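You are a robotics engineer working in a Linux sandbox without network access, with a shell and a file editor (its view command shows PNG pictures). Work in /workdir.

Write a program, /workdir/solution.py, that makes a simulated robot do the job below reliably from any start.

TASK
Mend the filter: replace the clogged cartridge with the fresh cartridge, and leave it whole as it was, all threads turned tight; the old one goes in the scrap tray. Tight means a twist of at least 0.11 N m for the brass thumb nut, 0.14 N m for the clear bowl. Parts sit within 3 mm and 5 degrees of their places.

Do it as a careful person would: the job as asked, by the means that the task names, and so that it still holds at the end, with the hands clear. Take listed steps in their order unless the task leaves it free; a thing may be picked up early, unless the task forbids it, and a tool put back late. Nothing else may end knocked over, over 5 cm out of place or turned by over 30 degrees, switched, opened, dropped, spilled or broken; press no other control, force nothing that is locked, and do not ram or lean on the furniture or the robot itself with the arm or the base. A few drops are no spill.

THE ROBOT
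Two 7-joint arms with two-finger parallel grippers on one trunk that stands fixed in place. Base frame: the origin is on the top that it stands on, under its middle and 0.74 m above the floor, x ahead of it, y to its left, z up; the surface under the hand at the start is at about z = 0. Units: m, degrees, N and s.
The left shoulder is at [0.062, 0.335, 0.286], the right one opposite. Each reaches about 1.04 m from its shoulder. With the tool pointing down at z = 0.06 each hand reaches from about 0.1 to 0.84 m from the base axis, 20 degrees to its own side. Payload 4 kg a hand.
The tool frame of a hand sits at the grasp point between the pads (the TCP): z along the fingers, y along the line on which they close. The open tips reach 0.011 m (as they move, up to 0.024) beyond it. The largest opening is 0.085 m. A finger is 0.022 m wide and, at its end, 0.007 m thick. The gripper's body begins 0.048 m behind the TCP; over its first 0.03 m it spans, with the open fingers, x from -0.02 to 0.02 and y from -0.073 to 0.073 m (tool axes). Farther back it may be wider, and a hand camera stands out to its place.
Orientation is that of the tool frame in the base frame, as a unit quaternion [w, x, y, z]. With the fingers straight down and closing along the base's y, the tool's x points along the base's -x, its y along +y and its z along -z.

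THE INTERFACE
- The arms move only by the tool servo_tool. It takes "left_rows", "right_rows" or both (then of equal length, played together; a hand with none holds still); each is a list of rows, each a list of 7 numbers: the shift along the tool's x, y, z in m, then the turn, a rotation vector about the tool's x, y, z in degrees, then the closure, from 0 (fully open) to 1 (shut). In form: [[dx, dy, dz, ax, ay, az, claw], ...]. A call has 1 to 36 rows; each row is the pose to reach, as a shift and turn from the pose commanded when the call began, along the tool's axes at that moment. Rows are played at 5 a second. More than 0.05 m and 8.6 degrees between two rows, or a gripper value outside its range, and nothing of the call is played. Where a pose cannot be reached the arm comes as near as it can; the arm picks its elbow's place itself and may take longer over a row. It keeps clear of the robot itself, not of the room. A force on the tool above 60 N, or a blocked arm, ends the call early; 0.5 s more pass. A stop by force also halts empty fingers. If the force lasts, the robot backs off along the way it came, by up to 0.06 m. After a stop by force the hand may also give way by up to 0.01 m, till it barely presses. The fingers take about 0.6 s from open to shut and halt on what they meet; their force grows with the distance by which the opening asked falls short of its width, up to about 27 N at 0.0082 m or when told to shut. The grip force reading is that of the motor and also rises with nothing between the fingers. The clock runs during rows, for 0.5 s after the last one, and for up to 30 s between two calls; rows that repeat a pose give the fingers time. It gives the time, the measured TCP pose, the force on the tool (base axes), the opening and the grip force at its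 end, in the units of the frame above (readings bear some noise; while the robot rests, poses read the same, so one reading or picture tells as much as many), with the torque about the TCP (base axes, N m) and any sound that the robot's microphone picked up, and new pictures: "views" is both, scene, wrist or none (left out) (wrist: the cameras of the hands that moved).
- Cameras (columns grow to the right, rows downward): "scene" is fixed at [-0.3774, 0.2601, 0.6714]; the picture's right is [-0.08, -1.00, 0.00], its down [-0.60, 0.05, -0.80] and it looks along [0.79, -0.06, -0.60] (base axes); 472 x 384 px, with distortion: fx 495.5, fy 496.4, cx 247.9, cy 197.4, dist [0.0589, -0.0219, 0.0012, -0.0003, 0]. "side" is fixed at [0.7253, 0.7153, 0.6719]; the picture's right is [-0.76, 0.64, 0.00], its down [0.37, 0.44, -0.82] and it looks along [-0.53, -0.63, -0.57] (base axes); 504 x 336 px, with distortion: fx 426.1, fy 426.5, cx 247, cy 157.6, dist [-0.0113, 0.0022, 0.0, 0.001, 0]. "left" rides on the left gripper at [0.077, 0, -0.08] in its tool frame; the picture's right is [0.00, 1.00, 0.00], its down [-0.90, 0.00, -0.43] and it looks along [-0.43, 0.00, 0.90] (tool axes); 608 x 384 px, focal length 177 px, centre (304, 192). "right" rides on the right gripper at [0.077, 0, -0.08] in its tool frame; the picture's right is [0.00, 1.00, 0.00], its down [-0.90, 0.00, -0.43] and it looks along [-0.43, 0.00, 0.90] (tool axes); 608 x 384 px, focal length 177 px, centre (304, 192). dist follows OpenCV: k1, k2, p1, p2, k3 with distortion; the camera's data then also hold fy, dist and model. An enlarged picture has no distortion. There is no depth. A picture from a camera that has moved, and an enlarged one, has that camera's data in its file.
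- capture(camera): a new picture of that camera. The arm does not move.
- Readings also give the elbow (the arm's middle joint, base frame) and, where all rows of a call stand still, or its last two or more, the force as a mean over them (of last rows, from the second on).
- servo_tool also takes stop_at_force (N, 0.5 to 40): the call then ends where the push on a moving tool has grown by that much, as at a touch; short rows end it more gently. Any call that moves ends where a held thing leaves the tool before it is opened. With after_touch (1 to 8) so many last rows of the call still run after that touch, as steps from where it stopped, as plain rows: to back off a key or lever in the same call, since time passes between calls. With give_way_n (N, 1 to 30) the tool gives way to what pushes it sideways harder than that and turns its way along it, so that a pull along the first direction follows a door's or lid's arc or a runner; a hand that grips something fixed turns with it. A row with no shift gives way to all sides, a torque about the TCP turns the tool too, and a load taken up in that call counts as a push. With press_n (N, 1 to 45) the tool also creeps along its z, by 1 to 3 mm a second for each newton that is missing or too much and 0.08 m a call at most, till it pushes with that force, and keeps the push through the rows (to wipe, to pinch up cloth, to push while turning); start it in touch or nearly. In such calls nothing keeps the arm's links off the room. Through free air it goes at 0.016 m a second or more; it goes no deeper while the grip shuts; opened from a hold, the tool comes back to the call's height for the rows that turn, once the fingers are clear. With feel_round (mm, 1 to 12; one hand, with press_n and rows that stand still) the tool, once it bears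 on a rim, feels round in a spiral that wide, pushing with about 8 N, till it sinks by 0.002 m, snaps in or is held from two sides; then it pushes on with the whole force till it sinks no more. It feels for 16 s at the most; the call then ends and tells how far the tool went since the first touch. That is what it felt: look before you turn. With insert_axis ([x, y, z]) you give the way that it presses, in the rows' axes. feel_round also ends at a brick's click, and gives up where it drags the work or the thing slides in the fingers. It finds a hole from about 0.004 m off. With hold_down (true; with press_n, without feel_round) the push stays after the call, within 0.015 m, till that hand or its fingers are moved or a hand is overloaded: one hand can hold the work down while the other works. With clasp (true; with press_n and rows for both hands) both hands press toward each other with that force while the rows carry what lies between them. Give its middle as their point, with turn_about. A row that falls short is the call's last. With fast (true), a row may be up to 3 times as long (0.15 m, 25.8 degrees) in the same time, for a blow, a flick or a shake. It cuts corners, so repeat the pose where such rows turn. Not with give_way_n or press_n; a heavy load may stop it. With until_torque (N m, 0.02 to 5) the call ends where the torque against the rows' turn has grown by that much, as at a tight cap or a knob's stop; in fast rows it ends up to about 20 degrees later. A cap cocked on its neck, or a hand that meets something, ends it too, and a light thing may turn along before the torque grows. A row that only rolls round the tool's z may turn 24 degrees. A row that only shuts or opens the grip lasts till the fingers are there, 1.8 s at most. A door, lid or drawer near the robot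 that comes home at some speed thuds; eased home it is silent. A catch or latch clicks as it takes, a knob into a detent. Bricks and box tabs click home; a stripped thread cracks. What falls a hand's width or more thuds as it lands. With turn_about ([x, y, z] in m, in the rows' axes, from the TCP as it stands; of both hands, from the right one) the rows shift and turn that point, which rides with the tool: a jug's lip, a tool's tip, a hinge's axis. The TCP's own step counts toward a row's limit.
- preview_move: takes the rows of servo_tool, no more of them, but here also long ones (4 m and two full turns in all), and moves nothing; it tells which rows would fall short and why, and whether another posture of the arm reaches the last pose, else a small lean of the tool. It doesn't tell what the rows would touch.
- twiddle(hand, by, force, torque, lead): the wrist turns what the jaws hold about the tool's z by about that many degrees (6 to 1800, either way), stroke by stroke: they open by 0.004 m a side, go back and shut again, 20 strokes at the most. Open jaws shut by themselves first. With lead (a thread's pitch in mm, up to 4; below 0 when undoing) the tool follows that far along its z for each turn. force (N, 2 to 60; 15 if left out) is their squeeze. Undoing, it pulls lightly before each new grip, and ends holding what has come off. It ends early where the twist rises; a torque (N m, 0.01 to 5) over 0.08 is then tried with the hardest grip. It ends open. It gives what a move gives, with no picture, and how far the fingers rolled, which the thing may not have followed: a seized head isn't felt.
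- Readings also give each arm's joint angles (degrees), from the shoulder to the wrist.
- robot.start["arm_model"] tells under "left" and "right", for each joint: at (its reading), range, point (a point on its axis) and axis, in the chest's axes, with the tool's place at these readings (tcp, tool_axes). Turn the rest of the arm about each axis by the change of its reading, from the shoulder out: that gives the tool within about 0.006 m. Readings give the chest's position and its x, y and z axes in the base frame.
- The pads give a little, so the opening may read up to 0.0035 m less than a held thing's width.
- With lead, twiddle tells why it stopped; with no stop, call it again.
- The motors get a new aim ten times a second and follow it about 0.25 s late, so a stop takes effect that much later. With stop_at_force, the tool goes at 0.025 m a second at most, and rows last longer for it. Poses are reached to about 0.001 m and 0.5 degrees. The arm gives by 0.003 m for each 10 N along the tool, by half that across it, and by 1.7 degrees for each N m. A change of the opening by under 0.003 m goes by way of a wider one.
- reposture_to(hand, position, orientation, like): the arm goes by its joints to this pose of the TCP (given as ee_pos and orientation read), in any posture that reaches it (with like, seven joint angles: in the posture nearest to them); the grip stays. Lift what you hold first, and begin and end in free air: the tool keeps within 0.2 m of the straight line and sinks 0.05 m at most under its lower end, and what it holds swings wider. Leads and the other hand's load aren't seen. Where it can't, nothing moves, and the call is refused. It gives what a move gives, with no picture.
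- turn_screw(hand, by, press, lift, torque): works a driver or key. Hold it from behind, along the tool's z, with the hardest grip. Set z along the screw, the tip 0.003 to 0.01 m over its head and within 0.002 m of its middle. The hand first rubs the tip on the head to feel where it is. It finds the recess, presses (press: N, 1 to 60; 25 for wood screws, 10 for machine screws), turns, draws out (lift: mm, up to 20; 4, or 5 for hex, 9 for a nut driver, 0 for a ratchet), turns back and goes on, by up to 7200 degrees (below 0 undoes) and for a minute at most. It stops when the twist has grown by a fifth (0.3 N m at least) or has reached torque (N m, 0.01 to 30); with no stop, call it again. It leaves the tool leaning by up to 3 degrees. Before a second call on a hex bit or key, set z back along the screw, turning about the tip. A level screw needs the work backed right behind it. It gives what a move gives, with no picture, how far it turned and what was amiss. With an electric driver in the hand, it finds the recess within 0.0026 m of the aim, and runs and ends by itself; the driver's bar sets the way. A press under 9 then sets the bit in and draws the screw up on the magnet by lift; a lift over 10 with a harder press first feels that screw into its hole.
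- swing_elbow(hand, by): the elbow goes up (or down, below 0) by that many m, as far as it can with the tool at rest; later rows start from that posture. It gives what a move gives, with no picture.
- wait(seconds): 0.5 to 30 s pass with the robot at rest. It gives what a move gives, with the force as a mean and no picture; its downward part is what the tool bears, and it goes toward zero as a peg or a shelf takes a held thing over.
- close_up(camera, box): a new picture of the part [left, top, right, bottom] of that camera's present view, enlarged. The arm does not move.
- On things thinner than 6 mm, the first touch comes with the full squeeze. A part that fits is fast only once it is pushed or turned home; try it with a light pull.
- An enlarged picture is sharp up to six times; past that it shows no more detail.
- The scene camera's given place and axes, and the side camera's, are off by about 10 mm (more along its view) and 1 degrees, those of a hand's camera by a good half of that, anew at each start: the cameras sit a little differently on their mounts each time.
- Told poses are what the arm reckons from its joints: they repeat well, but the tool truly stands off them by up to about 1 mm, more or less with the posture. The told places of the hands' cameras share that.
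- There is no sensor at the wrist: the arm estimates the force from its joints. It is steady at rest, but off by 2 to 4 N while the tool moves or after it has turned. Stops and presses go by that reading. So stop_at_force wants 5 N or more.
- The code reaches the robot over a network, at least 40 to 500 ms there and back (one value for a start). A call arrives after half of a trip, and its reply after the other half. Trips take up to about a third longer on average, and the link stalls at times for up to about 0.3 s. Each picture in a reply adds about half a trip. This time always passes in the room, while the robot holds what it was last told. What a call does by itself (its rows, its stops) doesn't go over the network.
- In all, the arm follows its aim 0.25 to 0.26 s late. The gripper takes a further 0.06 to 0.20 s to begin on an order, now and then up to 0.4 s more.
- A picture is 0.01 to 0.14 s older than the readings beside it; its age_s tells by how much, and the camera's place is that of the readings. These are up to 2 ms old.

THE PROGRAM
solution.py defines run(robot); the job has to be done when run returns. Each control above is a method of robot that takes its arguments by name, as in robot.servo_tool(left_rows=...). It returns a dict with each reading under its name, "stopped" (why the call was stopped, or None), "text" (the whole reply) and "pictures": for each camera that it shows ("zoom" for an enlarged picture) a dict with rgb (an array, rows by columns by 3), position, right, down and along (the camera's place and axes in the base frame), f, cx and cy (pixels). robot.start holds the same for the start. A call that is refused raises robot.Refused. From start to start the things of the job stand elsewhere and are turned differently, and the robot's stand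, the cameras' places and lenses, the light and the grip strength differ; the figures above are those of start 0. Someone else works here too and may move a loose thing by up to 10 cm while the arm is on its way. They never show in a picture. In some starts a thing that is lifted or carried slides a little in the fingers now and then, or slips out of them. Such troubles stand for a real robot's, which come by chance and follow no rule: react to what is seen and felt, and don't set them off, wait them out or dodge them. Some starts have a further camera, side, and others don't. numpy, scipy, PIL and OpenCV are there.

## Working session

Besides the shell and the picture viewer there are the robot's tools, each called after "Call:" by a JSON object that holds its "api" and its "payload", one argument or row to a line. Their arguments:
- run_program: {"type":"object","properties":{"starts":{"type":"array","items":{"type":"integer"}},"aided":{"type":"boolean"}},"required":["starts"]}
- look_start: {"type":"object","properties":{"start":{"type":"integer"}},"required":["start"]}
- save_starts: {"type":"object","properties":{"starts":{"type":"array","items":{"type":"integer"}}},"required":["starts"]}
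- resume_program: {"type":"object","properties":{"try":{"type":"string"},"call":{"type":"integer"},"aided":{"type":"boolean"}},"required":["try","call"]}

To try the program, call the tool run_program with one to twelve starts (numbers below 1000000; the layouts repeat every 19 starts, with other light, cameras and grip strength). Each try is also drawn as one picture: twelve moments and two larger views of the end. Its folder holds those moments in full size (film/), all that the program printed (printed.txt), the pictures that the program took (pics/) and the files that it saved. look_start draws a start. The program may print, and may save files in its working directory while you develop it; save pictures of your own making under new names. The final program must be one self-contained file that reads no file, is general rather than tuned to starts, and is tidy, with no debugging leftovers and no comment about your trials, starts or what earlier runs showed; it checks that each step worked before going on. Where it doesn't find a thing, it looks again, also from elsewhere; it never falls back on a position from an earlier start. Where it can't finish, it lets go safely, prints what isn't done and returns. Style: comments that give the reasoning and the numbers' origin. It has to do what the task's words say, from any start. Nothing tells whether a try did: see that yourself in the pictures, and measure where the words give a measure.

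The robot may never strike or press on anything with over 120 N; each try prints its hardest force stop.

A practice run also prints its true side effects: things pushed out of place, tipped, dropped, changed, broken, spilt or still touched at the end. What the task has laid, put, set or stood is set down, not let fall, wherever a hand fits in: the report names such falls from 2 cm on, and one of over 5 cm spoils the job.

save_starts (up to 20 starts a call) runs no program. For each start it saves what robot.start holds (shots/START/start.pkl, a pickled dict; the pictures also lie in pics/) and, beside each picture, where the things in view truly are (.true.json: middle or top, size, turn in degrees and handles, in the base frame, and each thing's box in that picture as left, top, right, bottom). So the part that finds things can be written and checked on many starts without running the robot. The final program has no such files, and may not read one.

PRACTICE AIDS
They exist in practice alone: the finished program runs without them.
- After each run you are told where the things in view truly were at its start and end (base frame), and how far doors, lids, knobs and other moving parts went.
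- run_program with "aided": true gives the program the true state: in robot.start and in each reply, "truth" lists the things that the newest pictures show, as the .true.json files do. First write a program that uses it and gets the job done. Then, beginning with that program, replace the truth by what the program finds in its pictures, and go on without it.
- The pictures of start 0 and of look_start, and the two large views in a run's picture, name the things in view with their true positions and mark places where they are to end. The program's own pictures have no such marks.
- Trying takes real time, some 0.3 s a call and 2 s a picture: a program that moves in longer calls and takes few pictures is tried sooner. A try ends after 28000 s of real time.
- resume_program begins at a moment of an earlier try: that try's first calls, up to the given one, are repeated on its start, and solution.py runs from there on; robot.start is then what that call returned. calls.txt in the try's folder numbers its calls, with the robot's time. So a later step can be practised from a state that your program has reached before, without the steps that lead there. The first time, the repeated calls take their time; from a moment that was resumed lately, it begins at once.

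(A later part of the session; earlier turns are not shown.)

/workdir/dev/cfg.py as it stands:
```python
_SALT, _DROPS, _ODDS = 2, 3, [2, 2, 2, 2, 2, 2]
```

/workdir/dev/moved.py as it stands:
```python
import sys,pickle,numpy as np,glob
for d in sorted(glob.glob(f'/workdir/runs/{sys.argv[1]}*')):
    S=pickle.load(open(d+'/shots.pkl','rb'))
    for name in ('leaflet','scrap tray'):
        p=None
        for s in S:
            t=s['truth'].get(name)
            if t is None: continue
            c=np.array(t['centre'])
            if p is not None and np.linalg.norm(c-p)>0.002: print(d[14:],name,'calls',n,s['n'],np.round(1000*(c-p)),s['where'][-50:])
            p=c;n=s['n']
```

```bash
cd /workdir; sed -n 1,360p src/e_job.py
```

```text
# ------------------------------------------------------------------- the job

ATTEMPTS = 10               # for each step
STROKE = 2 * MOST_ROLL
SPARE = 0.018               # the fingers open this much wider than a part, where there is room
LEAST_SPARE = 0.008
ROCK = 21                   # a part may be let go at this tilt: the tall ones topple at 33


def crowding(gap):
    """The cost of a stance that leaves this gap: none from 15 mm on, steep under 2 mm."""
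    return ramp(gap, 0.015, 0.002) + np.maximum(0.002 - gap, 0) / 0.002


def resting_lean(skew):
    """The most nearly upright way (0, 90, -90 or 180 degrees of lean) to put down a part that
    sits askew in the fingers. Its lean is its skew less the tool's pitch. The bench has room for
    pitches from -45 to 40, and the part rocks the rest of the way by itself."""
    leans = 0, 90, -90
    return np.select([(wrap(skew - lean) >= -45 - ROCK) & (wrap(skew - lean) <= 40 + ROCK) for lean in leans], leans, 180)


def setting_pitch(skew):
    return wrap(skew - resting_lean(skew))


class Job:
    def __init__(self, robot):
        # The hand that starts in front of the trunk is the one over the work.
        hands = sorted(("left", "right"), key=lambda hand: abs(robot.start[f"{hand}_ee_pos"][1]))
        self.arm, self.idle_arm = (Arm(robot, hand) for hand in hands)
        self.robot = robot
        self.camera = Camera(self.arm)
        self.bench = Bench(self.arm.shoulder * FLAT, self.idle_arm.shoulder * FLAT)
        self.part = None  # the part being worked on
        self.hold = None  # its pose in the tool frame, while the arm is laden
        self.mishaps = 0  # in the present step
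        self.tried = []   # the stances chosen in it; where it has to go on trying, it prefers others
        self.to_do = [("take off the clear bowl", BOWL, self.put_aside),
                      ("take off the brass thumb nut", NUT, self.put_aside),
                      ("put the clogged cartridge in the scrap tray", CLOGGED, self.put_in_tray),
                      ("put the fresh cartridge on the filter", FRESH, self.slip_on),
                      ("screw the brass thumb nut tight", NUT, self.screw_on),
                      ("screw the clear bowl tight", BOWL, self.screw_on)]

    def work(self):
        self.persist("move the other arm aside", self.park_idle_arm)
        self.persist("find the filter and the tray", self.survey)
        while self.to_do:
            title, self.part, deliver = self.to_do[0]
            self.persist(title, lambda: self.handle(deliver))
            self.to_do.pop(0)

    def attempt(self, title, action):
        try:
            action()
        except (Mishap, self.robot.Refused) as trouble:
            print(f"{title}: {trouble}")
            self.mishaps += 1
            return False
        return True

    def persist(self, title, action):
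        self.mishaps, self.tried = 0, []
        while not self.attempt(title, action):
            if self.mishaps == ATTEMPTS:
                raise Stuck(f"could not {title}")

    def handle(self, deliver):
        if self.arm.laden:  # still held after a mishap: a new grip is the cure
            self.get_rid()
            if deliver == self.put_aside and not self.bench.is_on_filter(self.part):
                return
        if self.part not in self.bench.parts:
            self.find()
        in_tray = self.bench.tray.inset(self.bench.parts[self.part].middle) > TRAY_WALL
        if deliver == self.put_in_tray and in_tray and self.mishaps > ATTEMPTS / 2:
            print("The clogged cartridge fell into the tray, and lies where the fingers cannot set it down anew.")
            return
        if self.part.lead and self.bench.is_on_filter(self.part):
            self.unscrew()
        else:
            self.pick_up()
        deliver()

    def get_rid(self):
        """Empty the hand: a part that its thread holds stays there, any other goes on the table."""
        if self.comes_off():
            self.put_aside()
        else:
            self.release()

    def withdraw(self):
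        """Leave nothing in the hand, and the hand well above the work."""
        for action in (self.get_rid, self.lower_and_release):
            if self.arm.laden:
                self.attempt(f"let go of the {self.part.name}", action)
        self.attempt("lift the hand clear", lambda: self.arm.rise(ALOFT))

    # ---- getting about

    def balls(self):
        hand = hand_balls(self.arm.reading("opening"))
        return np.vstack([hand, load_balls(self.part, self.hold)]) if self.arm.laden else hand

    def route(self, goal, room):
        """The way across from over here to over the goal, 12 mm above what is mapped and above
        any part that someone may have moved. No higher: what slips from low down stays near."""
        path, balls = self.arm.sweep(goal), self.balls()
        lifts = np.arange(0, 0.35, 0.005)
        trials = path.moved(np.outer(lifts - 0.012, UP)[:, None])
        gaps = clearance(room, trials, balls)
        lowest = trials.place[..., 2] + np.min(path.axes[:, 2] @ balls[:, :3].T - balls[:, 3], axis=1)
        fine = (gaps >= np.minimum(gaps[-1], 0.008)) & (lowest > (FRESH if self.arm.laden else BOWL).height)
        return path.moved(np.outer(ndimage.maximum_filter1d(lifts[fine.argmax(axis=0)], 5), UP))

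    def lift_off(self):
        """Bring a leaning hand up into the open before its way is planned, since it may straighten."""
        if abs(self.arm.stance.pitch) > 15:
            self.arm.rise(self.route(self.arm.stance, self.bench.room()).place[0, 2])

    def travel(self, goal):
        self.lift_off()
        arm, route = self.arm, self.route(goal, self.bench.room())
        arm.rise(route.place[0, 2])
        arm.cross(route, 0.02 if arm.laden else 0.035)
        if length(arm.place - goal.place) > 0.002:
            arm.move(goal, 0.02)

    def manageable(self, ways, room):
        """Where the arm reaches the stances of all the ways, with room for its elbow (0.05 thick)
        to drift by 30 degrees."""
        return np.all([self.arm.reaches(way) & (room(self.arm.elbow(way, -30)) > 0.05) & (room(self.arm.elbow(way, 30)) > 0.05)
                       for way in ways], axis=0)

    def choose(self, costs, stances, entries, exits):
        """The index of the cheapest stance that the arm can get to by its entry and leave by its exit."""
        self.lift_off()
        room = self.bench.room()
        costs = costs + (self.arm.roll(stances) / 200) ** 2 + 0.5 * sum(map(stances.resembles, self.tried))
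        costs[~self.manageable([stances, entries], room)] = np.inf
        for _ in range(40):
            best = costs.argmin()
            if np.isinf(costs[best]):
                break
            stance, entry = stances.select(best), entries.select(best)
            if self.arm.can_follow(self.route(entry, room).then(entry, stance, exits.select(best))):
                self.tried.append(stance)
                return best
            costs[stances.resembles(stance)] = np.inf
        raise Mishap("the arm cannot get there")

    def over_filter(self):
        """Stand over the filter with the last joint centred."""
        self.travel(self.arm.rolled(self.bench.filter + UP * 0.17, 0))

    def park_idle_arm(self):
        arm = self.idle_arm
        arm.rise(0.45)
        place = arm.shoulder * FLAT + 0.24 * level(45 * arm.side) + UP * 0.5
        roll = np.clip(-arm.side * arm.reading("joint angles")[6], -MOST_ROLL, MOST_ROLL)
        arm.move(arm.sweep(arm.rolled(place, roll)))

    # ---- looking

    def survey(self):
        """Find the filter, calibrate the camera on its nut, and map the bench."""
        arm, camera, bench = self.arm, self.camera, self.bench
        arm.rise(0.38)
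        views = []
        elsewhere = 0.06 * level(140 * self.mishaps) * (self.mishaps > 0)
        for x, y, roll in ((0.30, 0.0, 130), (0.25, 0.10, 40), (0.30, 0.0, -50), (0.22, -0.02, -135)):
            place = np.array([x, -arm.side * y, 0.38]) + elsewhere
            arm.move(arm.sweep(arm.rolled(place, -arm.side * roll, pitch=10)))
            views.append(camera.picture())
        camera.learn_table(views)

        # The leaflet has a picture of the nut, so make sure before going down to it.
        nut = find_nut(views)
        arm.move(arm.sweep(arm.rolled(nut * FLAT + UP * ALOFT, arm.side * MOST_ROLL)))
        if fit(NUT, [camera.close_up(nut, 0.05)], Pose(nut, UP), (0.008,) * 3)[0] < SEEN:
            raise Mishap("the nut is not to be seen")

        # Near and far, and off to the sides, to tell a shift of the camera from a turn.
        close_ups = []
        for roll, z, x, y in ((-135, 0.30, 0, 0.05), (-135, 0.16, 0, 0), (-45, 0.16, -0.03, 0.04), (-45, 0.26, 0, 0),
                              (45, 0.16, 0, 0), (45, 0.20, -0.03, -0.05), (135, 0.28, 0, 0), (135, 0.16, 0, 0)):
            stance = arm.rolled(nut * FLAT + UP * z, -arm.side * roll)
            aside = stance.moved(stance.axes @ [x, y, 0])
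            arm.move(arm.sweep(aside if length((aside.place - arm.shoulder) * FLAT) > REACH[0] else stance))
            views.append(camera.picture())
            close_ups.append(camera.close_up(nut, 0.035))
        bench.filter = camera.calibrate(close_ups, nut) * FLAT
        bench.tray = find_tray(views[:4])
        if bench.tray is None:
            raise Mishap("the tray is not to be seen")
        for view in views:
            bench.carve(view)
        bench.parts = {part: part.standing(bench.filter + UP * part.seat) for part in (CLOGGED, NUT, BOWL)}

        blue = np.mean([view.shows("blue", GRID + UP * FRESH.height) for view in views[:4]], axis=0)
        for score, pose in guesses(FRESH, views[:4], GRID[(blue > 0.3) & bench.table], 1, UP[None]):
            if score > SEEN:  # if not, it is searched for when it is needed
                bench.parts[FRESH] = pose

    def circle(self, target):
        """Go to three places aloft that see the target from different sides, about 25 degrees
        off the vertical, and yield a picture from each. They also add to the map."""
        offsets = np.arange(-0.3, 0.31, 0.05)
        x, y, heading = combinations(offsets, offsets, np.arange(0, 360, 30))
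        places = target * FLAT + np.column_stack([x, y, np.full_like(x, ALOFT)])
        stances = Stance(places, heading, np.zeros_like(x))
        eyes = (places + 0.077 * level(heading)) * FLAT
        ahead = np.sum((target - places) * level(heading), axis=1)
        costs = 10 * np.abs(length(eyes - target * FLAT) - 0.18)
        costs += crowding(clearance(self.bench.room(), stances, self.balls()) - 0.02)
        costs[np.abs(ahead) > 0.15] = np.inf  # behind the fingers, or out of the picture
        for _ in range(3):
            best = self.choose(costs, stances, stances, stances)
            self.travel(stances.select(best))
            view = self.camera.picture()
            self.bench.carve(view)
            yield view
            costs += 3 * ramp(length(eyes - eyes[best]), 0.28, 0)

    def find(self):
        """Look for the part, first round the hand and then farther and farther afield."""
        part, bench = self.part, self.bench
        self.arm.open_to(WIDEST)
        last_seen = self.arm.place * FLAT
        self.arm.rise(0.15)
        for target in (last_seen, *(bench.filter + 0.25 * level(angle) for angle in (-90, 90, 180, 0))):
            views = list(self.circle(target))
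            likely = [guess for floors, count in zip(bench.floors(views), (3, 1, 1))
                      for guess in guesses(part, views, floors, count)]
            if any(self.inspect(guess) for _, guess in sorted(likely, key=lambda guess: -guess[0])):
                return
            if part is BOWL and target is last_seen and self.feel_for_bowl():
                return
        raise Stuck(f"the {part.name} is nowhere to be seen")

    def feel_for_bowl(self):
        """Against the black head the bowl's ring does not show, so there it is felt for. The
        fingers close to less than its width, but not as far as the cartridge."""
        arm = self.arm
        self.over_filter()
        arm.creep(self.on_axis(BOWL.loose_seat, 0))
        arm.open_to(BOWL.width - 0.01)
        if arm.reading("opening") > BOWL.width - 0.005:
            self.bench.parts[BOWL] = BOWL.standing(self.bench.filter + UP * BOWL.loose_seat)
        arm.open_to(WIDEST)
        return BOWL in self.bench.parts

    def inspect(self, guess):
        """Look at a likely place from three sides; if the part is there, note how it lies."""
        part = self.part
        views = [self.camera.close_up(guess.middle, part.height / 2 + 0.04) for _ in self.circle(guess.middle)]
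        score, pose = locate(part, views, guess, [] if part is BOWL else self.bench.parts.values())  # it may cover them
        if score > SEEN:
            self.bench.parts[which_cartridge(views, pose) if part in (FRESH, CLOGGED) else part] = pose
        return part in self.bench.parts

    def confirm(self, within):
        """See that the part still is where it was; returns by how little it is off."""
        part = self.part
        before = self.bench.parts.pop(part)
        view = self.camera.close_up(before.middle, part.height / 2 + 0.03)
        score, pose = fit(part, [view], before, (0.005, 0.005, 0))
        if score < STILL_THERE:
            raise Mishap("it is no longer where it was")
        if part is NUT:  # from so near, its collar adds 0.06 or more when it is on top
            other_score, other = fit(part, [view], Pose(before.middle, -before.axis), (0.005, 0.005, 0))
            pose = other if other_score > score + 0.04 else pose
        self.bench.parts[part] = pose
        if length(pose.middle - before.middle) > within or pose.axis @ before.axis < 0:
            raise Mishap("it is not quite as it was")
        return pose.middle - before.middle

    def held_pose(self):
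        return Pose(self.arm.place + self.arm.axes @ self.hold.middle, self.arm.axes @ self.hold.axis)

    @property
    def skew(self):
        """How far the held part's top leans from the wrist toward the camera."""
        return np.degrees(np.arctan2(self.hold.axis[0], -self.hold.axis[2]))

    def check_hold(self):
        """See whether the nut has slid or turned in the fingers. One view tells depth less well than
        the grip was aimed, so a new pose is believed only where it matches clearly better. The
        long parts are seen too nearly end on for this; a slide of theirs shows when they touch."""
        if self.part is not NUT:
            return
        arm, pose = self.arm, self.held_pose()
        view = self.camera.close_up(pose.middle, 0.028)
        fits = [fit(NUT, [view], pose, (0.002 * wide, 0.0005, 0.003 * wide), (0, 5 * wide, 0), arm.axes)
                for wide in (1, 3)]
        score, seen = max(fits, key=lambda found: found[0])
        match = matcher(NUT, [view], pose.middle, 0.0013)
        if score > SEEN and match(*seen)[0] > 1.25 * match(*pose)[0]:
            self.hold = Pose((seen.middle - arm.place) @ arm.axes * [1, 0, 1], seen.axis @ arm.axes)

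    def check_home(self):
        """See from above that the part sits on the filter's axis at the height of its seat."""
        part = self.part
        home = part.standing(self.bench.filter + UP * part.seat)
        self.over_filter()
        score, pose = fit(part, [self.camera.close_up(home.middle, 0.045)], home, (0.0004, 0.0004, 0.004))
        if score < STILL_THERE or abs(pose.middle[2] - home.middle[2]) > 0.004:
            del self.bench.parts[part]
            raise Mishap("it is not seen on its seat")

    # ---- taking hold

    def grip(self):
        part, arm = self.part, self.arm
        pose = self.bench.parts.pop(part)
        arm.open_to(0)
        if abs(arm.reading("opening") - part.width) > 0.005:  # the pads give by up to 3.5 mm
            arm.open_to(part.width + SPARE)
            raise Mishap("the fingers did not close on it")
        # Closing centres the part between the pads and squares it to them.
        middle, axis = np.array([pose.middle - arm.place, pose.axis]) @ arm.axes * [1, 0, 1]
        self.hold = Pose(middle, axis / length(axis))
        arm.laden = True

    def release(self, spare=SPARE):
        self.bench.parts[self.part] = self.held_pose()
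        self.arm.laden = False
        self.arm.open_to(self.part.width + spare)

    def plan_grasp(self):
        """The stance to grip the part in and the opening to come with. Along its axis is best;
        failing that, a grip from which it can be put down more nearly upright."""
        part = self.part
        middle, axis = self.bench.parts[part]
        # Past -30 the camera is too near the table to make out the part.
        heading, pitch, end = combinations(bearing(axis) + np.arange(0, 360, 10), np.arange(-30, MOST_PITCH + 1, 5),
                                           [1, -1] if part.reversible else [1])
        axes = np.outer(end, axis)
        stances = Stance(middle + part.pinch * axes, heading, pitch).backed(part.ahead)
        floor = max(middle[2] - part.depth(axis), 0)
        too_low = floor + 0.003 + tip_depth(part.width, pitch) - stances.place[:, 2]
        stances = stances.moved(np.outer(np.maximum(too_low, 0), UP))

        room, balls = self.bench.room(without=part), hand_balls(part.width + LEAST_SPARE)
        gaps = np.min([clearance(room, stances.backed(back), balls) for back in (0, 0.02, 0.05, 0.08)], axis=0)
        skew = wrap(np.degrees(np.arctan2(np.sum(axes * level(heading), axis=1), axes[:, 2])) + pitch)
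        askance = np.abs(level(heading + 90) @ axis)  # the sine of its angle to the pads
        costs = crowding(gaps) + 10 * askance + 2 * ramp(np.abs(skew), 0, 5) + np.abs(pitch) / 100
        costs += np.abs(resting_lean(skew)) / 45 + ramp(np.abs(setting_pitch(skew)), 30, 65)
        costs[(askance > 0.3) | (gaps < -0.015)] = np.inf
        best = self.choose(costs, stances, stances.backed(0.08), stances.moved(UP * 0.08))
        self.bench.parts[part] = Pose(middle, axes[best])
        return stances.select(best), part.width + np.clip(LEAST_SPARE + 2 * gaps[best] - 0.006, LEAST_SPARE, SPARE)

    def pick_up(self):
        arm = self.arm
        try:
            stance, opening = self.plan_grasp()
```

```bash
cd /workdir; sed -n 361,700p src/e_job.py; cat dev/spy.py
```

```text
        except Mishap:
            self.shove()
            raise
        self.travel(stance.backed(0.08))
        arm.open_to(opening)
        stance = stance.moved(self.confirm(0.006))
        # Someone may move it while the hand comes, so look again with the tips just short of it.
        arm.creep(stance.backed(self.part.width * 0.7 + 0.012))
        stance = stance.moved(self.confirm(0.003))
        arm.follow(stance, 0.005, stop_at_force=GUARD)
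        if length(arm.place - stance.place) > 0.004:
            arm.move(arm.stance.backed(0.05))
            if self.mishaps >= 2:
                self.shove()
            self.bench.parts.pop(self.part, None)
            raise Mishap("the fingers met something on their way to it")
        self.grip()

    def plan_shove(self):
        """Where the shut fingertips begin and end a push of 50 mm that takes the part away from
        tall things, and rather toward the filter. They begin 18 mm short of it."""
        part, bench = self.part, self.bench
        middle, axis = bench.parts[part]
        room = bench.room(without=part)
        way, heading, pitch = combinations(np.arange(0, 360, 15), np.arange(0, 360, 15), np.arange(-40, 41, 10))
        way = level(way)
        extent = part.depth(np.outer(way @ axis, UP))
        tips = middle - way * (extent[:, None] + 0.018) - UP * (part.depth(axis) - max(part.width / 3, 0.011))
        starts = Stance(tips, heading, pitch).backed(tip_reach(0) - 0.005)
        ends = starts.moved(0.068 * way)
        gaps = np.min([clearance(room, stances, hand_balls(0))
                       for stances in (starts.backed(0.07), starts, starts.moved(0.034 * way), ends)], axis=0)
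        goals = middle + 0.05 * way
        costs = crowding(gaps) + crowding(np.minimum(room(goals), room((goals + middle) / 2)) - part.width / 3)
        costs += 10 * length(goals - bench.filter) - 40 * np.minimum(room(goals + UP * 0.06), 0.1)
        costs[gaps < -0.005] = np.inf
        best = self.choose(costs, starts, starts.backed(0.07), ends)
        return starts.select(best), ends.select(best)

    def shove(self):
        """Push a part that the fingers cannot get round into the open."""
        if self.bench.is_on_filter(self.part):
            return
        self.arm.open_to(0)
        try:
            start, end = self.plan_shove()
            self.travel(start.backed(0.07))
        finally:
            del self.bench.parts[self.part]
        self.arm.creep(start)
        self.arm.follow(end, 0.003, stop_at_force=GUARD)
        self.arm.move(self.arm.stance.backed(0.07), 0.015)

    # ---- putting down

    def carrying(self, middles, heading, pitch):
        """The stances that bring the held part's middle to those places."""
        stances = Stance(middles, heading, pitch)
        return stances.moved(-stances.axes @ self.hold.middle)

    def resting_on(self, floors, heading, pitch):
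        """The stances in which the held part, or else a fingertip, just touches the floor points."""
        stances = self.carrying(floors, heading, pitch)
        rise = np.maximum(self.part.depth(stances.axes @ self.hold.axis),
                          floors[..., 2] + tip_depth(self.part.width, pitch) - stances.place[..., 2])
        return stances.moved(np.multiply.outer(rise, UP))

    def touch_down(self, floor, heading, pitch):
        """Lower the part till it bears; says whether that was on the floor point. It may have slid
        down in the fingers a little, while anything in the way is at least as thick as the nut."""
        arm, stance = self.arm, self.resting_on(floor, heading, pitch)
        touched = arm.follow(stance.moved(UP * 0.012), 0.005, stop_at_force=GUARD)
        touched = touched or arm.follow(stance._replace(place=stance.place * FLAT), 0.002, stop_at_force=6)
        early = arm.place[2] - stance.place[2]
        if early > 0.003:  # should it touch as early at the next place, that will be right
            self.hold = self.hold._replace(middle=self.hold.middle - early * UP @ arm.axes)
        return bool(touched) and early < 0.01

    def let_go(self):
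        self.release()
        self.arm.move(self.arm.stance.backed(self.part.width * 0.7 + 0.03), 0.015)

    def lower_and_release(self):
        self.arm.follow(self.arm.stance.moved(-UP * self.arm.place[2]), 0.004, stop_at_force=6)
        self.let_go()

    def plan_spot(self):
        """A bare place near the filter with room to put the part down and to take it again."""
        part, bench, room = self.part, self.bench, self.bench.room()
        spots = GRID[::3, ::3][ndimage.binary_erosion(bench.table, iterations=12)[::3, ::3]]
        margins = np.minimum(room(spots), -bench.tray.inset(spots)) - max(part.width, part.height) / 2
        usable = (margins > 0.005) & (length(spots - bench.filter) < 0.35) & (spots[:, 0] > 0.08)
        spots, margins = spots[usable], margins[usable]
        costs = 6 * length(spots - bench.filter) + 2 * ramp(margins, 0.045, 0.005)
        for pose in bench.parts.values():  # leave room for the hand at the other parts too
            costs += 2 * ramp(length(spots - pose.middle * FLAT), 0.12, 0.06)

        lean, exact = int(resting_lean(self.skew)), setting_pitch(self.skew)
        tilts = np.sign(exact) * np.linspace(0, ROCK, 4 if abs(exact) > 15 else 1)
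        index, heading, tilt = combinations(np.arange(len(spots)), np.arange(0, 360, 20),
                                            tilts[np.abs(exact - tilts) <= MOST_PITCH])
        stances = self.resting_on(spots[index], heading, exact - tilt)

        def cost(turn, pitch):
            ways = [Stance(stances.place, heading + turn, pitch).backed(back) for back in (0, 0.07)]
            gaps = np.min([clearance(room, way, hand_balls(part.width + SPARE)) for way in ways], axis=0)
            return np.where(self.manageable(ways, room) & (gaps > 0), crowding(gaps - 0.008), np.inf)

        again = cost(0, 0)
        if lean:  # it is best taken again with a leaning hand, from the one end or the other
            turn = 180 * (lean == -90)
            again = np.min([again + 4, cost(turn, -30), cost(turn + 180, 30)], axis=0)
        costs = costs[index] + cost(0, stances.pitch) + again + (tilt / 15) ** 2
        best = self.choose(costs, stances, stances.moved(UP * 0.06), stances.backed(0.06))
        return spots[index[best]], stances.select(best)

    def put_aside(self):
        part = self.part
        spot, stance = self.plan_spot()
        self.travel(stance.moved(UP * 0.06))
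        skew = self.skew
        self.check_hold()
        if abs(wrap(self.skew - skew)) > 15:
            raise Mishap("it has turned in the fingers")
        if not self.touch_down(spot, stance.heading, stance.pitch):
            self.bench.bad_spots.append(spot)
            raise Mishap("it did not come to rest on the table")
        lean = np.radians(resting_lean(skew))
        axis = np.cos(lean) * UP + np.sin(lean) * level(stance.heading)
        self.let_go()
        pose = Pose(self.bench.parts.pop(part).middle * FLAT + UP * part.depth(axis), axis)
        if abs(setting_pitch(skew)) <= 15:
            self.bench.parts[part] = pose
            self.confirm(0.015)
        elif not self.inspect(pose):
            raise Mishap("it did not stay where it was put")

    def look_for_tray(self):
        """The tray is loose, so it is looked for anew whenever it matters. Where the fingers hide
        too much of it for that, it will do that none of its place shows as bare table."""
        view = self.camera.picture()
        tray = find_tray([view])
        if tray is None and view.shows("thing", GRID + UP * TRAY_RIM)[self.bench.tray.inset(GRID) > CELL].mean() > 0.97:
            return
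        tray = tray or find_tray(list(self.circle(self.bench.tray.middle)))
        if tray is None:
            raise Mishap("the tray is not to be seen")
        self.bench.tray = tray

    def plan_tray_spot(self):
        """Upright in the tray's middle if the arm reaches that; else off the middle, leaning or lying."""
        tray = self.bench.tray
        along, heading, lean = combinations(np.linspace(-0.03, 0.03, 5), np.arange(0, 360, 15),
                                            [0, -10, 10, -20, 20, -30, 30, -90, 90])
        spots = tray.middle + np.outer(along, level(tray.yaw)) + UP * TRAY_FLOOR
        pitch = wrap(self.skew - lean)
        stances = self.resting_on(spots, heading, pitch)
        balls = np.vstack([hand_balls(self.part.width + SPARE), load_balls(self.part, self.hold)])
        gaps = clearance(self.bench.room(), stances, balls)
        costs = crowding(gaps) + 20 * np.abs(along) + np.sqrt(np.abs(lean) / 10)
        costs[(np.abs(pitch) > MOST_PITCH) | (gaps < -0.005)] = np.inf
        best = self.choose(costs, stances, stances.moved(UP * 0.06), stances.backed(0.06))
        return spots[best], stances.select(best)

    def put_in_tray(self):
        bench = self.bench
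        inside = TRAY_WALL + self.part.width / 2
        for _ in range(4):
            spot, stance = self.plan_tray_spot()
            self.travel(stance.moved(UP * 0.06))
            self.look_for_tray()
            if bench.tray.inset(spot) < inside + 0.012 or self.arm.place[2] > stance.place[2] + 0.07:
                continue
            landed = self.touch_down(spot, stance.heading, stance.pitch)
            bench.tray = find_tray([self.camera.picture()]) or bench.tray
            if landed and bench.tray.inset(spot) > inside - CELL:
                break
        else:
            raise Mishap("it did not come to rest in the tray")
        self.let_go()
        self.arm.rise(0.16)
        # Standing or lying, a cartridge shows 100 square mm (four cells) or more of its blue caps.
        view = self.camera.picture()
        bench.tray = find_tray([view]) or bench.tray
        if np.sum(view.shows("blue", GRID + UP * TRAY_RIM)[bench.tray.inset(GRID) > 0]) < 3:
            del bench.parts[self.part]
            raise Mishap("it is not seen in the tray")

    # ---- work on the filter

    def on_axis(self, foot, roll):
        """The stance for gripping the part when it stands on the filter with its foot that high."""
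        part = self.part
        return self.arm.rolled(self.bench.filter + UP * (foot + part.height / 2 + part.pinch + part.ahead), roll)

    def regrip(self, foot, roll):
        """Open, roll round the part and take it again."""
        arm, stance = self.arm, self.on_axis(foot, roll)
        self.release()
        self.bench.parts[self.part] = self.part.standing(self.bench.filter + UP * foot)
        arm.spin(arm.roll(arm.stance) - roll)
        if length(arm.place - stance.place) > 0.0012:  # poses are reached to about a millimetre
            arm.move(stance)
        self.grip()

    def comes_off(self):
        """Pull by 5 mm. A free part follows; a thread holds it, and the arm gives at about 10 N."""
        if self.arm.nudge(-0.005) > 0.0025:
            return True
        self.arm.nudge(0.005)
        return False

    def unscrew(self):
        """Undo the part in long strokes, rising with its thread, and end holding it."""
        part, arm = self.part, self.arm
        foot = self.bench.parts[part].middle[2] - part.height / 2
        self.over_filter()
        arm.open_to(part.width + SPARE)
        arm.spin(MOST_ROLL)
        arm.creep(self.on_axis(foot, -MOST_ROLL))
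        self.grip()
        for _ in range(int(part.turns * 360 / STROKE) + 5):  # some to spare, should the pads slip
            arm.spin(-STROKE, part.lead, self.hold.middle * FLAT)
            foot += part.lead * STROKE / 360
            if foot > part.loose_seat + part.lead / 10 and self.comes_off():
                return
            foot = min(foot, part.loose_seat)
            self.regrip(foot, -MOST_ROLL)
        raise Mishap("it does not come off its thread")

    def held_square(self):
        slid = self.hold.middle - [0, 0, self.part.pinch + self.part.ahead]
        return abs(self.skew) < 4 and length(slid) < 0.005

    def lower_onto_filter(self, roll):
        """Bring the part down the filter's axis till it bears on its seat or its thread."""
        part, arm = self.part, self.arm

        def at(foot, roll=roll):
            stance = arm.rolled(self.bench.filter + UP * foot, roll)
            return stance.moved(-stance.axes @ (self.hold.middle - self.hold.axis * part.height / 2))

        for _ in range(4):  # each new grip from the table rights it by up to a quarter turn
            if not self.held_square():
                self.put_aside()
                self.pick_up()
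        above = NUT.seat + NUT.height + 0.012
        if self.held_square():
            self.travel(at(above, 0))
            arm.move(at(above))  # rolled from the middle, the elbow swings equally to both sides
            self.check_hold()
        if not self.held_square():
            raise Mishap("it does not sit square in the fingers")
        arm.follow(at(part.loose_seat - 0.008), 0.003, stop_at_force=8)
        too_high = arm.press(8) - at(part.loose_seat).place[2]
        # On the stud's tip the nut stands 4 mm too high or more, and the cartridge 64 mm.
        leeway = 0.0025 if part is NUT else 0.025
        if too_high > leeway:
            too_high = arm.press(8, feel_round=4) - at(part.loose_seat).place[2]
        if too_high > leeway:
            raise Mishap("it does not go down onto the filter")
        if too_high > 0.0025:
            # It has slid in the fingers or caught on the neck. Being round the stud it cannot
            # fall, so new grips from two sides may square and centre it where it is.
            for turn in (90, 0):
                self.regrip(part.loose_seat, roll - turn)

    def slip_on(self):
        self.lower_onto_filter(0)
        self.let_go()
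        self.check_home()

    def screw_on(self):
        part, arm = self.part, self.arm
        self.lower_onto_filter(MOST_ROLL)
        # A light push during the first stroke makes the thread take. The part is let go of
        # only once a pull has shown that it did.
        arm.spin(STROKE, about=self.hold.middle * FLAT, press_n=5)
        arm.nudge(-5 / STIFFNESS)
        if self.comes_off():
            raise Mishap("its thread did not take")
        # Long strokes feel the twist only coarsely, so they end a quarter turn short of tight.
        left, stiff = part.turns * 360 - STROKE, False
        while left > 100 and not stiff:
            self.regrip(part.seat + part.lead * left / 360, MOST_ROLL)
            stiff = arm.spin(min(STROKE, left - 90), part.lead, self.hold.middle * FLAT, until_torque=0.5)
            left -= MOST_ROLL - arm.roll(arm.stance)
        self.regrip(part.seat + part.lead * left / 360, 60)
        self.release()
        if self.tighten() < left - 75:
            raise Mishap("its thread bound before it was home")
        self.bench.parts[part] = part.standing(self.bench.filter + UP * part.seat)
        if part is NUT:
            self.check_home()

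    def tighten(self):
        """Turn to the torque till a further try meets it with next to no turn; returns the whole turn."""
        part, arm = self.part, self.arm
        turned = []
        for _ in range(8):
            arm.reply = self.robot.twiddle(hand=arm.hand, by=540, lead=1000 * part.lead, force=25, torque=part.torque)
            turned.append(abs(arm.reply["fingers rolled"]))
            if "torque asked for" in (arm.reply["stopped"] or "") and turned[-1] < 15:
                arm.open_to(part.width + SPARE)
                return sum(turned)
        raise Mishap("it does not get tight")


def run(robot):
    job = Job(robot)
    try:
        job.work()
        print("The filter is mended: fresh cartridge in, nut and bowl tight, old cartridge in the tray.")
    except Stuck as reason:
        print(f"Stopped: {reason}. Not done: {'; '.join(title for title, _, _ in job.to_do)}.")
    finally:
        job.withdraw()

# ---- development harness (not part of the final program) ----
import pickle as _pickle, traceback as _tb, sys as _sys
class Spy:
    def __init__(s, robot):
        s._r = robot; s.start = robot.start; s.Refused = robot.Refused; s.n = 0; s.shots = []; s.T = {}; s.last = robot.start; s.hand = 'right'
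        s.log = open('log.txt', 'w'); s._truth(robot.start); s.tag = ''
    def _truth(s, r):
        s.T.update({t['name']: t for t in r.get('truth', []) if 'centre' in t})
    def __getattr__(s, name):
        f = getattr(s._r, name)
        def g(**k):
            r = f(**k); s.n += 1; s._truth(r)
            h = k.get('hand') or ('left' if 'left_rows' in k else 'right' if 'right_rows' in k else s.hand); s.hand = h
            where = '>'.join(x.name for x in _tb.extract_stack()[:-1] if x.filename == g.__code__.co_filename and x.name not in ('run', '_run', 'servo', 'follow', '<listcomp>'))
            extra = ' | '.join(l for l in r['text'].split('\n') if not l.startswith(('left_', 'right_', 'chest', 'time_s', 'left joints', 'right joints')) and 'of its own' not in l)
            extra = extra.replace("the force on the tool changed by as much as was asked; the commanded pose now lies on the row's line, as far along as the tool got", 'TOUCH')
            opts = {a: b for a, b in k.items() if not a.endswith('_rows') and a not in ('hand', 'box', 'camera')}
            line = f"{s.n} {where} {name if name != 'servo_tool' else len(k.get(h + '_rows'))} {opts or ''}"
            if h + '_ee_pos' in r:
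                s.last = r; w, x, y, z = r[h + '_orientation']; R = Rotation.from_quat([x, y, z, w]).as_matrix()
                line += f" t={r['time_s']} p={r[h + '_ee_pos']} hd={(np.degrees(np.arctan2(R[1, 1], R[0, 1])) + 270) % 360 - 180:.0f} tilt={np.degrees(np.arccos(min(1, -R[2, 2]))):.1f} F={r[h + '_force']} o={r[h + '_opening']} gf={r[h + '_finger_force']} q={[round(v) for v in r[h + '_joint angles']]} el={[round(v, 2) for v in r[h + '_elbow']]}"
            print(line, extra, file=s.log, flush=True)
            for c, p in r.get('pictures', {}).items():
                q = {a: b for a, b in p.items() if a != 'rgb'}; q['png'] = cv2.imencode('.png', p['rgb'])[1].tobytes()
                s.shots.append(dict(n=s.n, cam=k.get('camera', c), zoom=c == 'zoom', pic=q, where=where, tag=s.tag, truth=dict(s.T), hand=h,
                                    read={a: b for a, b in s.last.items() if a.startswith(('left_', 'right_', 'time'))}))
            return r
        return g
_run = run
def run(robot):
    s = Spy(robot)
    import builtins
    def pr(*a, **k):
        if 'file' not in k: builtins.print('##', *a, file=s.log, flush=True)
        builtins.print(*a, **k)
    globals()['print'] = pr; globals()['_spy'] = s
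    _fit = fit
    def logged_fit(part, views, guess, *a, **k):
        score, pose = _fit(part, views, guess, *a, **k); t = s.T.get(part.name)
        builtins.print(f"   FIT {_tb.extract_stack()[-2].name} {part.name} {score:.2f} at {np.round(pose.middle, 4)} ax {np.round(pose.axis, 2)} moved {np.round(1000 * (pose.middle - guess.middle), 1)}",
                       f"ERR {np.round(1000 * (pose.middle - t['centre']), 1)} tilt {t.get('tilt')}" if t else '', file=s.log, flush=True)
        return score, pose
    globals()['fit'] = logged_fit
    if '_hook' in globals(): _hook(s)
    try:
        _run(s)
    except Exception:
        print(_tb.format_exc())
    finally:
        _pickle.dump(s.shots, open('shots.pkl', 'wb')); s.log.close()
        builtins.print(' ' * 2600)
```

```bash
cd /workdir; dev/build.sh dev/spy.py dev/stress.py dev/cfg.py; cat dev/pr.sh dev/lg.sh dev/ls.sh
```

```text
1577 solution.py
#!/bin/bash
for d in $(ls -d /workdir/runs/$1_* | sort -t t -k4 -n); do echo "== ${d##*/}"; grep -v '^ *$' $d/printed.txt | cut -c1-200 | uniq -c; done; date
#!/bin/bash
# lg.sh RUN FROM TO : compact log
awk -v a=${2:-0} -v b=${3:-99999} '$1+0>0{n=$1+0} n>=a&&n<=b' /workdir/runs/$1/log.txt | sed 's/work>persist>//; s/<lambda>>handle>//; s/<genexpr>>attempt>//; s/head pan, tilt: \[[^]]*\]//; s/ gf=[0-9.]*//; s/dropping_travel>travel/travel/; s/ el=\[[^]]*\]//; s/stopped in row \([0-9]*\) ([a-z]* hand)/row \1/; s/brass thumb //; s/ cartridge//; s/, / /g; s/  */ /g' | ( [ -z "$Q" ] && sed 's/ q=\[[^]]*\]//' || cat ) | cut -c1-${W:-260}
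#!/bin/bash
# short log: no travelling
W=${W:-200} /workdir/dev/lg.sh "$@" | grep -v "preview_move every\|cross>move [0-9]* t=[^a-z]*p=[^a-z]*hd=[^a-z]*tilt=[^a-z]*o=[0-9. ]*$\|close_up close_up\|swing_elbow\|circle\|travel>.*o=[0-9. ]*$\|capture taken" | sed "s/ F=\[[^]]*\]//; s/{'stop_at_force': \([0-9]*\)}/f\1/; s/ t=[0-9.]*//"
```

Call:
{"api": "run_program", "payload": {
  "starts": [40,49,52,55,26,57,58,59],
  "aided": true
}}

```text
start 40: the program ran to its end; ended at 528 s after 342 calls; force stops 0; side effects: none; picture: runs/020_start40/film.png
truly, at the start (base frame, m): fresh cartridge middle [0.212, 0.01, 0.026], turned -160.0 degrees; brass thumb nut middle [0.205, 0.11, 0.106], turned -90.0 degrees; clear bowl middle [0.205, 0.11, 0.087], turned -90.0 degrees; clogged cartridge middle [0.205, 0.11, 0.072], turned -90.0 degrees; scrap tray top [0.215, 0.36, 0.004], turned -90.0 degrees; leaflet middle [0.471, 0.089, 0.133], turned -77.0 degrees; scrap tray middle [0.215, 0.36, 0.02], turned -90.0 degrees
truly, at the end (base frame, m): fresh cartridge middle [0.204, 0.11, 0.072], turned -149.0 degrees; brass thumb nut middle [0.054, 0.174, 0.013], turned 46.0 degrees; clear bowl middle [0.301, -0.069, 0.041], turned -146.0 degrees; clogged cartridge middle [0.215, 0.341, 0.03], turned -125.0 degrees; scrap tray top [0.215, 0.36, 0.004], turned -90.0 degrees; scrap tray middle [0.215, 0.36, 0.02], turned -90.0 degrees; leaflet middle [0.471, 0.089, 0.133], turned -77.0 degrees

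start 49: the program ran to its end; ended at 923 s after 491 calls; force stops 0; side effects: none; picture: runs/020_start49/film.png
truly, at the start (base frame, m): fresh cartridge middle [0.042, -0.136, 0.026], turned -179.0 degrees; brass thumb nut middle [0.223, 0.074, 0.106], turned -135.0 degrees; clear bowl middle [0.223, 0.074, 0.087], turned -135.0 degrees; clogged cartridge middle [0.223, 0.074, 0.072], turned -135.0 degrees; scrap tray top [0.407, 0.244, 0.004], turned -135.0 degrees; leaflet middle [0.401, -0.093, 0.133], turned -126.0 degrees; scrap tray middle [0.407, 0.244, 0.02], turned -135.0 degrees
truly, at the end (base frame, m): fresh cartridge middle [0.223, 0.075, 0.072], turned 167.0 degrees; brass thumb nut middle [0.223, 0.074, 0.106], turned 89.0 degrees; clear bowl middle [0.223, 0.074, 0.087], turned 8.0 degrees; clogged cartridge middle [0.405, 0.241, 0.03], turned -90.0 degrees; scrap tray top [0.407, 0.244, 0.004], turned -135.0 degrees; leaflet middle [0.401, -0.093, 0.133], turned -126.0 degrees; scrap tray middle [0.407, 0.244, 0.02], turned -135.0 degrees

start 52: the program ran to its end; ended at 1200 s after 709 calls; force stops 0; side effects: none; picture: runs/020_start52/film.png
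truly, at the start (base frame, m): fresh cartridge middle [0.084, -0.089, 0.026], turned 3.0 degrees; brass thumb nut middle [0.205, 0.11, 0.106], turned -90.0 degrees; clear bowl middle [0.205, 0.11, 0.087], turned -90.0 degrees; clogged cartridge middle [0.205, 0.11, 0.072], turned -90.0 degrees; scrap tray top [0.215, 0.36, 0.004], turned -90.0 degrees; leaflet middle [0.486, -0.004, 0.133], turned -92.0 degrees; scrap tray middle [0.215, 0.36, 0.02], turned -90.0 degrees
truly, at the end (base frame, m): fresh cartridge middle [0.205, 0.11, 0.072], turned -123.0 degrees; brass thumb nut middle [0.205, 0.11, 0.106], turned 158.0 degrees; clear bowl middle [0.205, 0.11, 0.087], turned -169.0 degrees; clogged cartridge middle [0.223, 0.353, 0.03], turned 44.0 degrees; scrap tray top [0.215, 0.36, 0.004], turned -90.0 degrees; leaflet middle [0.486, -0.004, 0.133], turned -92.0 degrees; scrap tray middle [0.215, 0.36, 0.02], turned -90.0 degrees

start 55: the program ran to its end; ended at 1393 s after 982 calls; force stops 0; side effects: filter nut on the floor; picture: runs/020_start55/film.png
truly, at the start (base frame, m): fresh cartridge middle [0.138, -0.126, 0.026], turned -72.0 degrees; brass thumb nut middle [0.205, -0.09, 0.106], turned -90.0 degrees; clear bowl middle [0.205, -0.09, 0.087], turned -90.0 degrees; clogged cartridge middle [0.205, -0.09, 0.072], turned -90.0 degrees; scrap tray top [0.215, 0.16, 0.004], turned -90.0 degrees; leaflet middle [0.454, -0.171, 0.133], turned -108.0 degrees
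truly, at the end (base frame, m): fresh cartridge middle [0.205, -0.09, 0.072], turned -133.0 degrees; brass thumb nut middle [-0.762, 0.054, -0.727], turned 5.0 degrees; clear bowl middle [0.201, -0.27, 0.027], turned 155.0 degrees; clogged cartridge middle [0.214, 0.162, 0.021], turned 91.0 degrees; scrap tray top [0.214, 0.162, 0.004], turned -90.0 degrees; leaflet middle [0.454, -0.171, 0.133], turned -108.0 degrees; scrap tray middle [0.214, 0.162, 0.02], turned -90.0 degrees

start 26: the program ran to its end; ended at 1063 s after 491 calls; force stops 0; side effects: none; picture: runs/020_start26/film.png
truly, at the start (base frame, m): fresh cartridge middle [0.037, 0.081, 0.026], turned 135.0 degrees; brass thumb nut middle [0.223, 0.074, 0.106], turned -135.0 degrees; clear bowl middle [0.223, 0.074, 0.087], turned -135.0 degrees; clogged cartridge middle [0.223, 0.074, 0.072], turned -135.0 degrees; scrap tray top [0.407, 0.244, 0.004], turned -135.0 degrees; leaflet middle [0.418, -0.106, 0.133], turned -137.0 degrees; scrap tray middle [0.407, 0.244, 0.02], turned -135.0 degrees
truly, at the end (base frame, m): fresh cartridge middle [0.222, 0.074, 0.072], turned 142.0 degrees; brass thumb nut middle [0.223, 0.074, 0.106], turned -57.0 degrees; clear bowl middle [0.223, 0.074, 0.087], turned -92.0 degrees; clogged cartridge middle [0.409, 0.246, 0.03], turned 61.0 degrees; scrap tray top [0.407, 0.244, 0.004], turned -135.0 degrees; leaflet middle [0.418, -0.106, 0.133], turned -137.0 degrees; scrap tray middle [0.407, 0.244, 0.02], turned -135.0 degrees

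start 57: the program ran to its end; ended at 1104 s after 626 calls; force stops 0; side effects: none; picture: runs/020_start57/film.png
truly, at the start (base frame, m): fresh cartridge middle [0.086, 0.113, 0.026], turned -34.0 degrees; brass thumb nut middle [0.223, 0.074, 0.106], turned -135.0 degrees; clear bowl middle [0.223, 0.074, 0.087], turned -135.0 degrees; clogged cartridge middle [0.223, 0.074, 0.072], turned -135.0 degrees; scrap tray top [0.407, 0.244, 0.004], turned -135.0 degrees; leaflet middle [0.424, -0.057, 0.133], turned -148.0 degrees; scrap tray middle [0.407, 0.244, 0.02], turned -135.0 degrees
truly, at the end (base frame, m): fresh cartridge middle [0.222, 0.074, 0.072], turned -56.0 degrees; brass thumb nut middle [0.223, 0.074, 0.106], turned 139.0 degrees; clear bowl middle [0.223, 0.074, 0.087], turned -63.0 degrees; clogged cartridge middle [0.405, 0.241, 0.03], turned -30.0 degrees; scrap tray top [0.407, 0.244, 0.004], turned -135.0 degrees; leaflet middle [0.424, -0.057, 0.133], turned -148.0 degrees; scrap tray middle [0.407, 0.244, 0.02], turned -135.0 degrees

start 58: the program ran to its end; ended at 1003 s after 506 calls; force stops 0; side effects: none; picture: runs/020_start58/film.png
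truly, at the start (base frame, m): fresh cartridge middle [0.096, 0.011, 0.026], turned -60.0 degrees; brass thumb nut middle [0.223, 0.074, 0.106], turned -135.0 degrees; clear bowl middle [0.223, 0.074, 0.087], turned -135.0 degrees; clogged cartridge middle [0.223, 0.074, 0.072], turned -135.0 degrees; scrap tray top [0.407, 0.244, 0.004], turned -135.0 degrees; leaflet middle [0.412, -0.109, 0.133], turned -137.0 degrees; scrap tray middle [0.407, 0.244, 0.02], turned -135.0 degrees
truly, at the end (base frame, m): fresh cartridge middle [0.222, 0.074, 0.072], turned -2.0 degrees; brass thumb nut middle [0.223, 0.074, 0.106], turned 109.0 degrees; clear bowl middle [0.223, 0.074, 0.087], turned -82.0 degrees; clogged cartridge middle [0.407, 0.243, 0.02], turned -135.0 degrees; scrap tray top [0.42, 0.255, 0.004], turned -139.0 degrees; leaflet middle [0.412, -0.109, 0.133], turned -137.0 degrees; scrap tray middle [0.42, 0.255, 0.02], turned -139.0 degrees

start 59: the program ran to its end; ended at 955 s after 558 calls; force stops 0; side effects: none; picture: runs/020_start59/film.png
truly, at the start (base frame, m): fresh cartridge middle [0.212, 0.01, 0.026], turned -160.0 degrees; brass thumb nut middle [0.205, 0.11, 0.106], turned -90.0 degrees; clear bowl middle [0.205, 0.11, 0.087], turned -90.0 degrees; clogged cartridge middle [0.205, 0.11, 0.072], turned -90.0 degrees; scrap tray top [0.215, 0.36, 0.004], turned -90.0 degrees; leaflet middle [0.471, 0.089, 0.133], turned -77.0 degrees; scrap tray middle [0.215, 0.36, 0.02], turned -90.0 degrees
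truly, at the end (base frame, m): fresh cartridge middle [0.204, 0.11, 0.072], turned -63.0 degrees; brass thumb nut middle [0.064, 0.159, 0.013], turned -110.0 degrees; clear bowl middle [0.3, -0.07, 0.041], turned -146.0 degrees; clogged cartridge middle [0.216, 0.345, 0.03], turned 91.0 degrees; scrap tray top [0.215, 0.36, 0.004], turned -90.0 degrees; scrap tray middle [0.215, 0.36, 0.02], turned -90.0 degrees
```

```bash
cd /workdir; dev/pr.sh 020; python3 dev/moved.py 020; grep -c "leant\|blocked" runs/020_*/log.txt
```

```text
== 020_start26
      1 STRESS steps [2, 4, 5]
      1 STRESS drop clogged cartridge step 2 at [0.324 0.18  0.157]
      1 put the clogged cartridge in the scrap tray: it slipped out of the fingers
      1 STRESS drop brass thumb nut step 4 at [0.24  0.139 0.084]
      1 screw the brass thumb nut tight: stress: still between the fingers
      1 screw the brass thumb nut tight: the arm fell short of its aim
      1 STRESS drop clear bowl step 5 at [0.138 0.168 0.109]
      1 screw the clear bowl tight: it slipped out of the fingers
      1 The filter is mended: fresh cartridge in, nut and bowl tight, old cartridge in the tray.
== 020_start40
      1 STRESS steps [1, 4, 5]
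      1 STRESS drop brass thumb nut step 1 at [0.151 0.135 0.093]
      1 take off the brass thumb nut: it slipped out of the fingers
      1 STRESS drop brass thumb nut step 4 at [0.111 0.191 0.084]
      1 screw the brass thumb nut tight: it slipped out of the fingers
      9 screw the brass thumb nut tight: the arm fell short of its aim
      1 Stopped: could not screw the brass thumb nut tight. Not done: screw the brass thumb nut tight; screw the clear bowl tight.
      1 lift the hand clear: the arm fell short of its aim
== 020_start49
      1 STRESS steps [0, 1, 5]
      1 STRESS drop clear bowl step 0 at [0.162 0.146 0.104]
      1 take off the clear bowl: it slipped out of the fingers
      1 STRESS drop brass thumb nut step 1 at [0.241 0.144 0.09 ]
      1 take off the brass thumb nut: it slipped out of the fingers
      1 STRESS drop clear bowl step 5 at [0.195 0.11  0.166]
      1 screw the clear bowl tight: it slipped out of the fingers
      1 The filter is mended: fresh cartridge in, nut and bowl tight, old cartridge in the tray.
== 020_start52
      1 STRESS steps [2, 3, 5]
      1 STRESS drop clogged cartridge step 2 at [0.216 0.246 0.093]
      1 put the clogged cartridge in the scrap tray: it slipped out of the fingers
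      1 STRESS drop fresh cartridge step 3 at [ 0.086 -0.089  0.126]
      1 put the fresh cartridge on the filter: it slipped out of the fingers
      2 put the fresh cartridge on the filter: the arm cannot get there
      1 STRESS drop clear bowl step 5 at [0.21  0.086 0.176]
      1 screw the clear bowl tight: it slipped out of the fingers
      1 screw the clear bowl tight: it is not quite as it was
      1 The filter is mended: fresh cartridge in, nut and bowl tight, old cartridge in the tray.
== 020_start55
      1 STRESS steps [0, 2, 4]
      1 STRESS drop clear bowl step 0 at [ 0.21  -0.145  0.168]
      1 take off the clear bowl: it slipped out of the fingers
      1 STRESS drop clogged cartridge step 2 at [0.223 0.138 0.095]
      1 put the clogged cartridge in the scrap tray: it slipped out of the fingers
      1 STRESS drop brass thumb nut step 4 at [ 0.197 -0.08   0.137]
      1 screw the brass thumb nut tight: it slipped out of the fingers
      1 Stopped: the brass thumb nut is nowhere to be seen. Not done: screw the brass thumb nut tight; screw the clear bowl tight.
== 020_start57
      1 STRESS steps [0, 2, 5]
      1 STRESS drop clear bowl step 0 at [0.223 0.073 0.112]
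      1 take off the clear bowl: it slipped out of the fingers
      1 STRESS drop clogged cartridge step 2 at [0.223 0.074 0.124]
      1 put the clogged cartridge in the scrap tray: it slipped out of the fingers
      1 screw the brass thumb nut tight: it is no longer where it was
      1 STRESS drop clear bowl step 5 at [0.196 0.144 0.118]
      1 screw the clear bowl tight: it slipped out of the fingers
      1 The filter is mended: fresh cartridge in, nut and bowl tight, old cartridge in the tray.
== 020_start58
      1 STRESS steps [0, 2, 4]
      1 STRESS drop clear bowl step 0 at [0.135 0.158 0.104]
      1 take off the clear bowl: it slipped out of the fingers
      1 take off the clear bowl: the arm cannot get there
      1 STRESS drop clogged cartridge step 2 at [0.252 0.112 0.1  ]
      1 put the clogged cartridge in the scrap tray: it slipped out of the fingers
      1 STRESS drop brass thumb nut step 4 at [0.25  0.184 0.084]
      1 screw the brass thumb nut tight: it slipped out of the fingers
      1 The filter is mended: fresh cartridge in, nut and bowl tight, old cartridge in the tray.
== 020_start59
      1 STRESS steps [1, 2, 3]
      1 STRESS drop brass thumb nut step 1 at [0.149 0.137 0.092]
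      1 take off the brass thumb nut: it slipped out of the fingers
      1 STRESS drop clogged cartridge step 2 at [0.207 0.133 0.148]
      1 put the clogged cartridge in the scrap tray: it slipped out of the fingers
      1 STRESS drop fresh cartridge step 3 at [0.21  0.063 0.12 ]
      1 put the fresh cartridge on the filter: it slipped out of the fingers
      2 put the fresh cartridge on the filter: the fingers met something on their way to it
     10 screw the brass thumb nut tight: the arm cannot get there
      1 Stopped: could not screw the brass thumb nut tight. Not done: screw the brass thumb nut tight; screw the clear bowl tight.
      1 let go of the brass thumb nut: the arm cannot get there
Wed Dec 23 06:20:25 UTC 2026
020_start55 scrap tray calls 198 213 [-2.  0.  0.] ersist>attempt><lambda>>handle>find>circle>picture
020_start55 scrap tray calls 313 321 [1. 2. 0.] ><lambda>>handle>put_in_tray>look_for_tray>picture
020_start58 scrap tray calls 267 275 [13. 11.  0.] ><lambda>>handle>put_in_tray>look_for_tray>picture
runs/020_start26/log.txt:0
runs/020_start40/log.txt:0
runs/020_start49/log.txt:0
runs/020_start52/log.txt:0
runs/020_start55/log.txt:0
runs/020_start57/log.txt:0
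runs/020_start58/log.txt:0
runs/020_start59/log.txt:0
```

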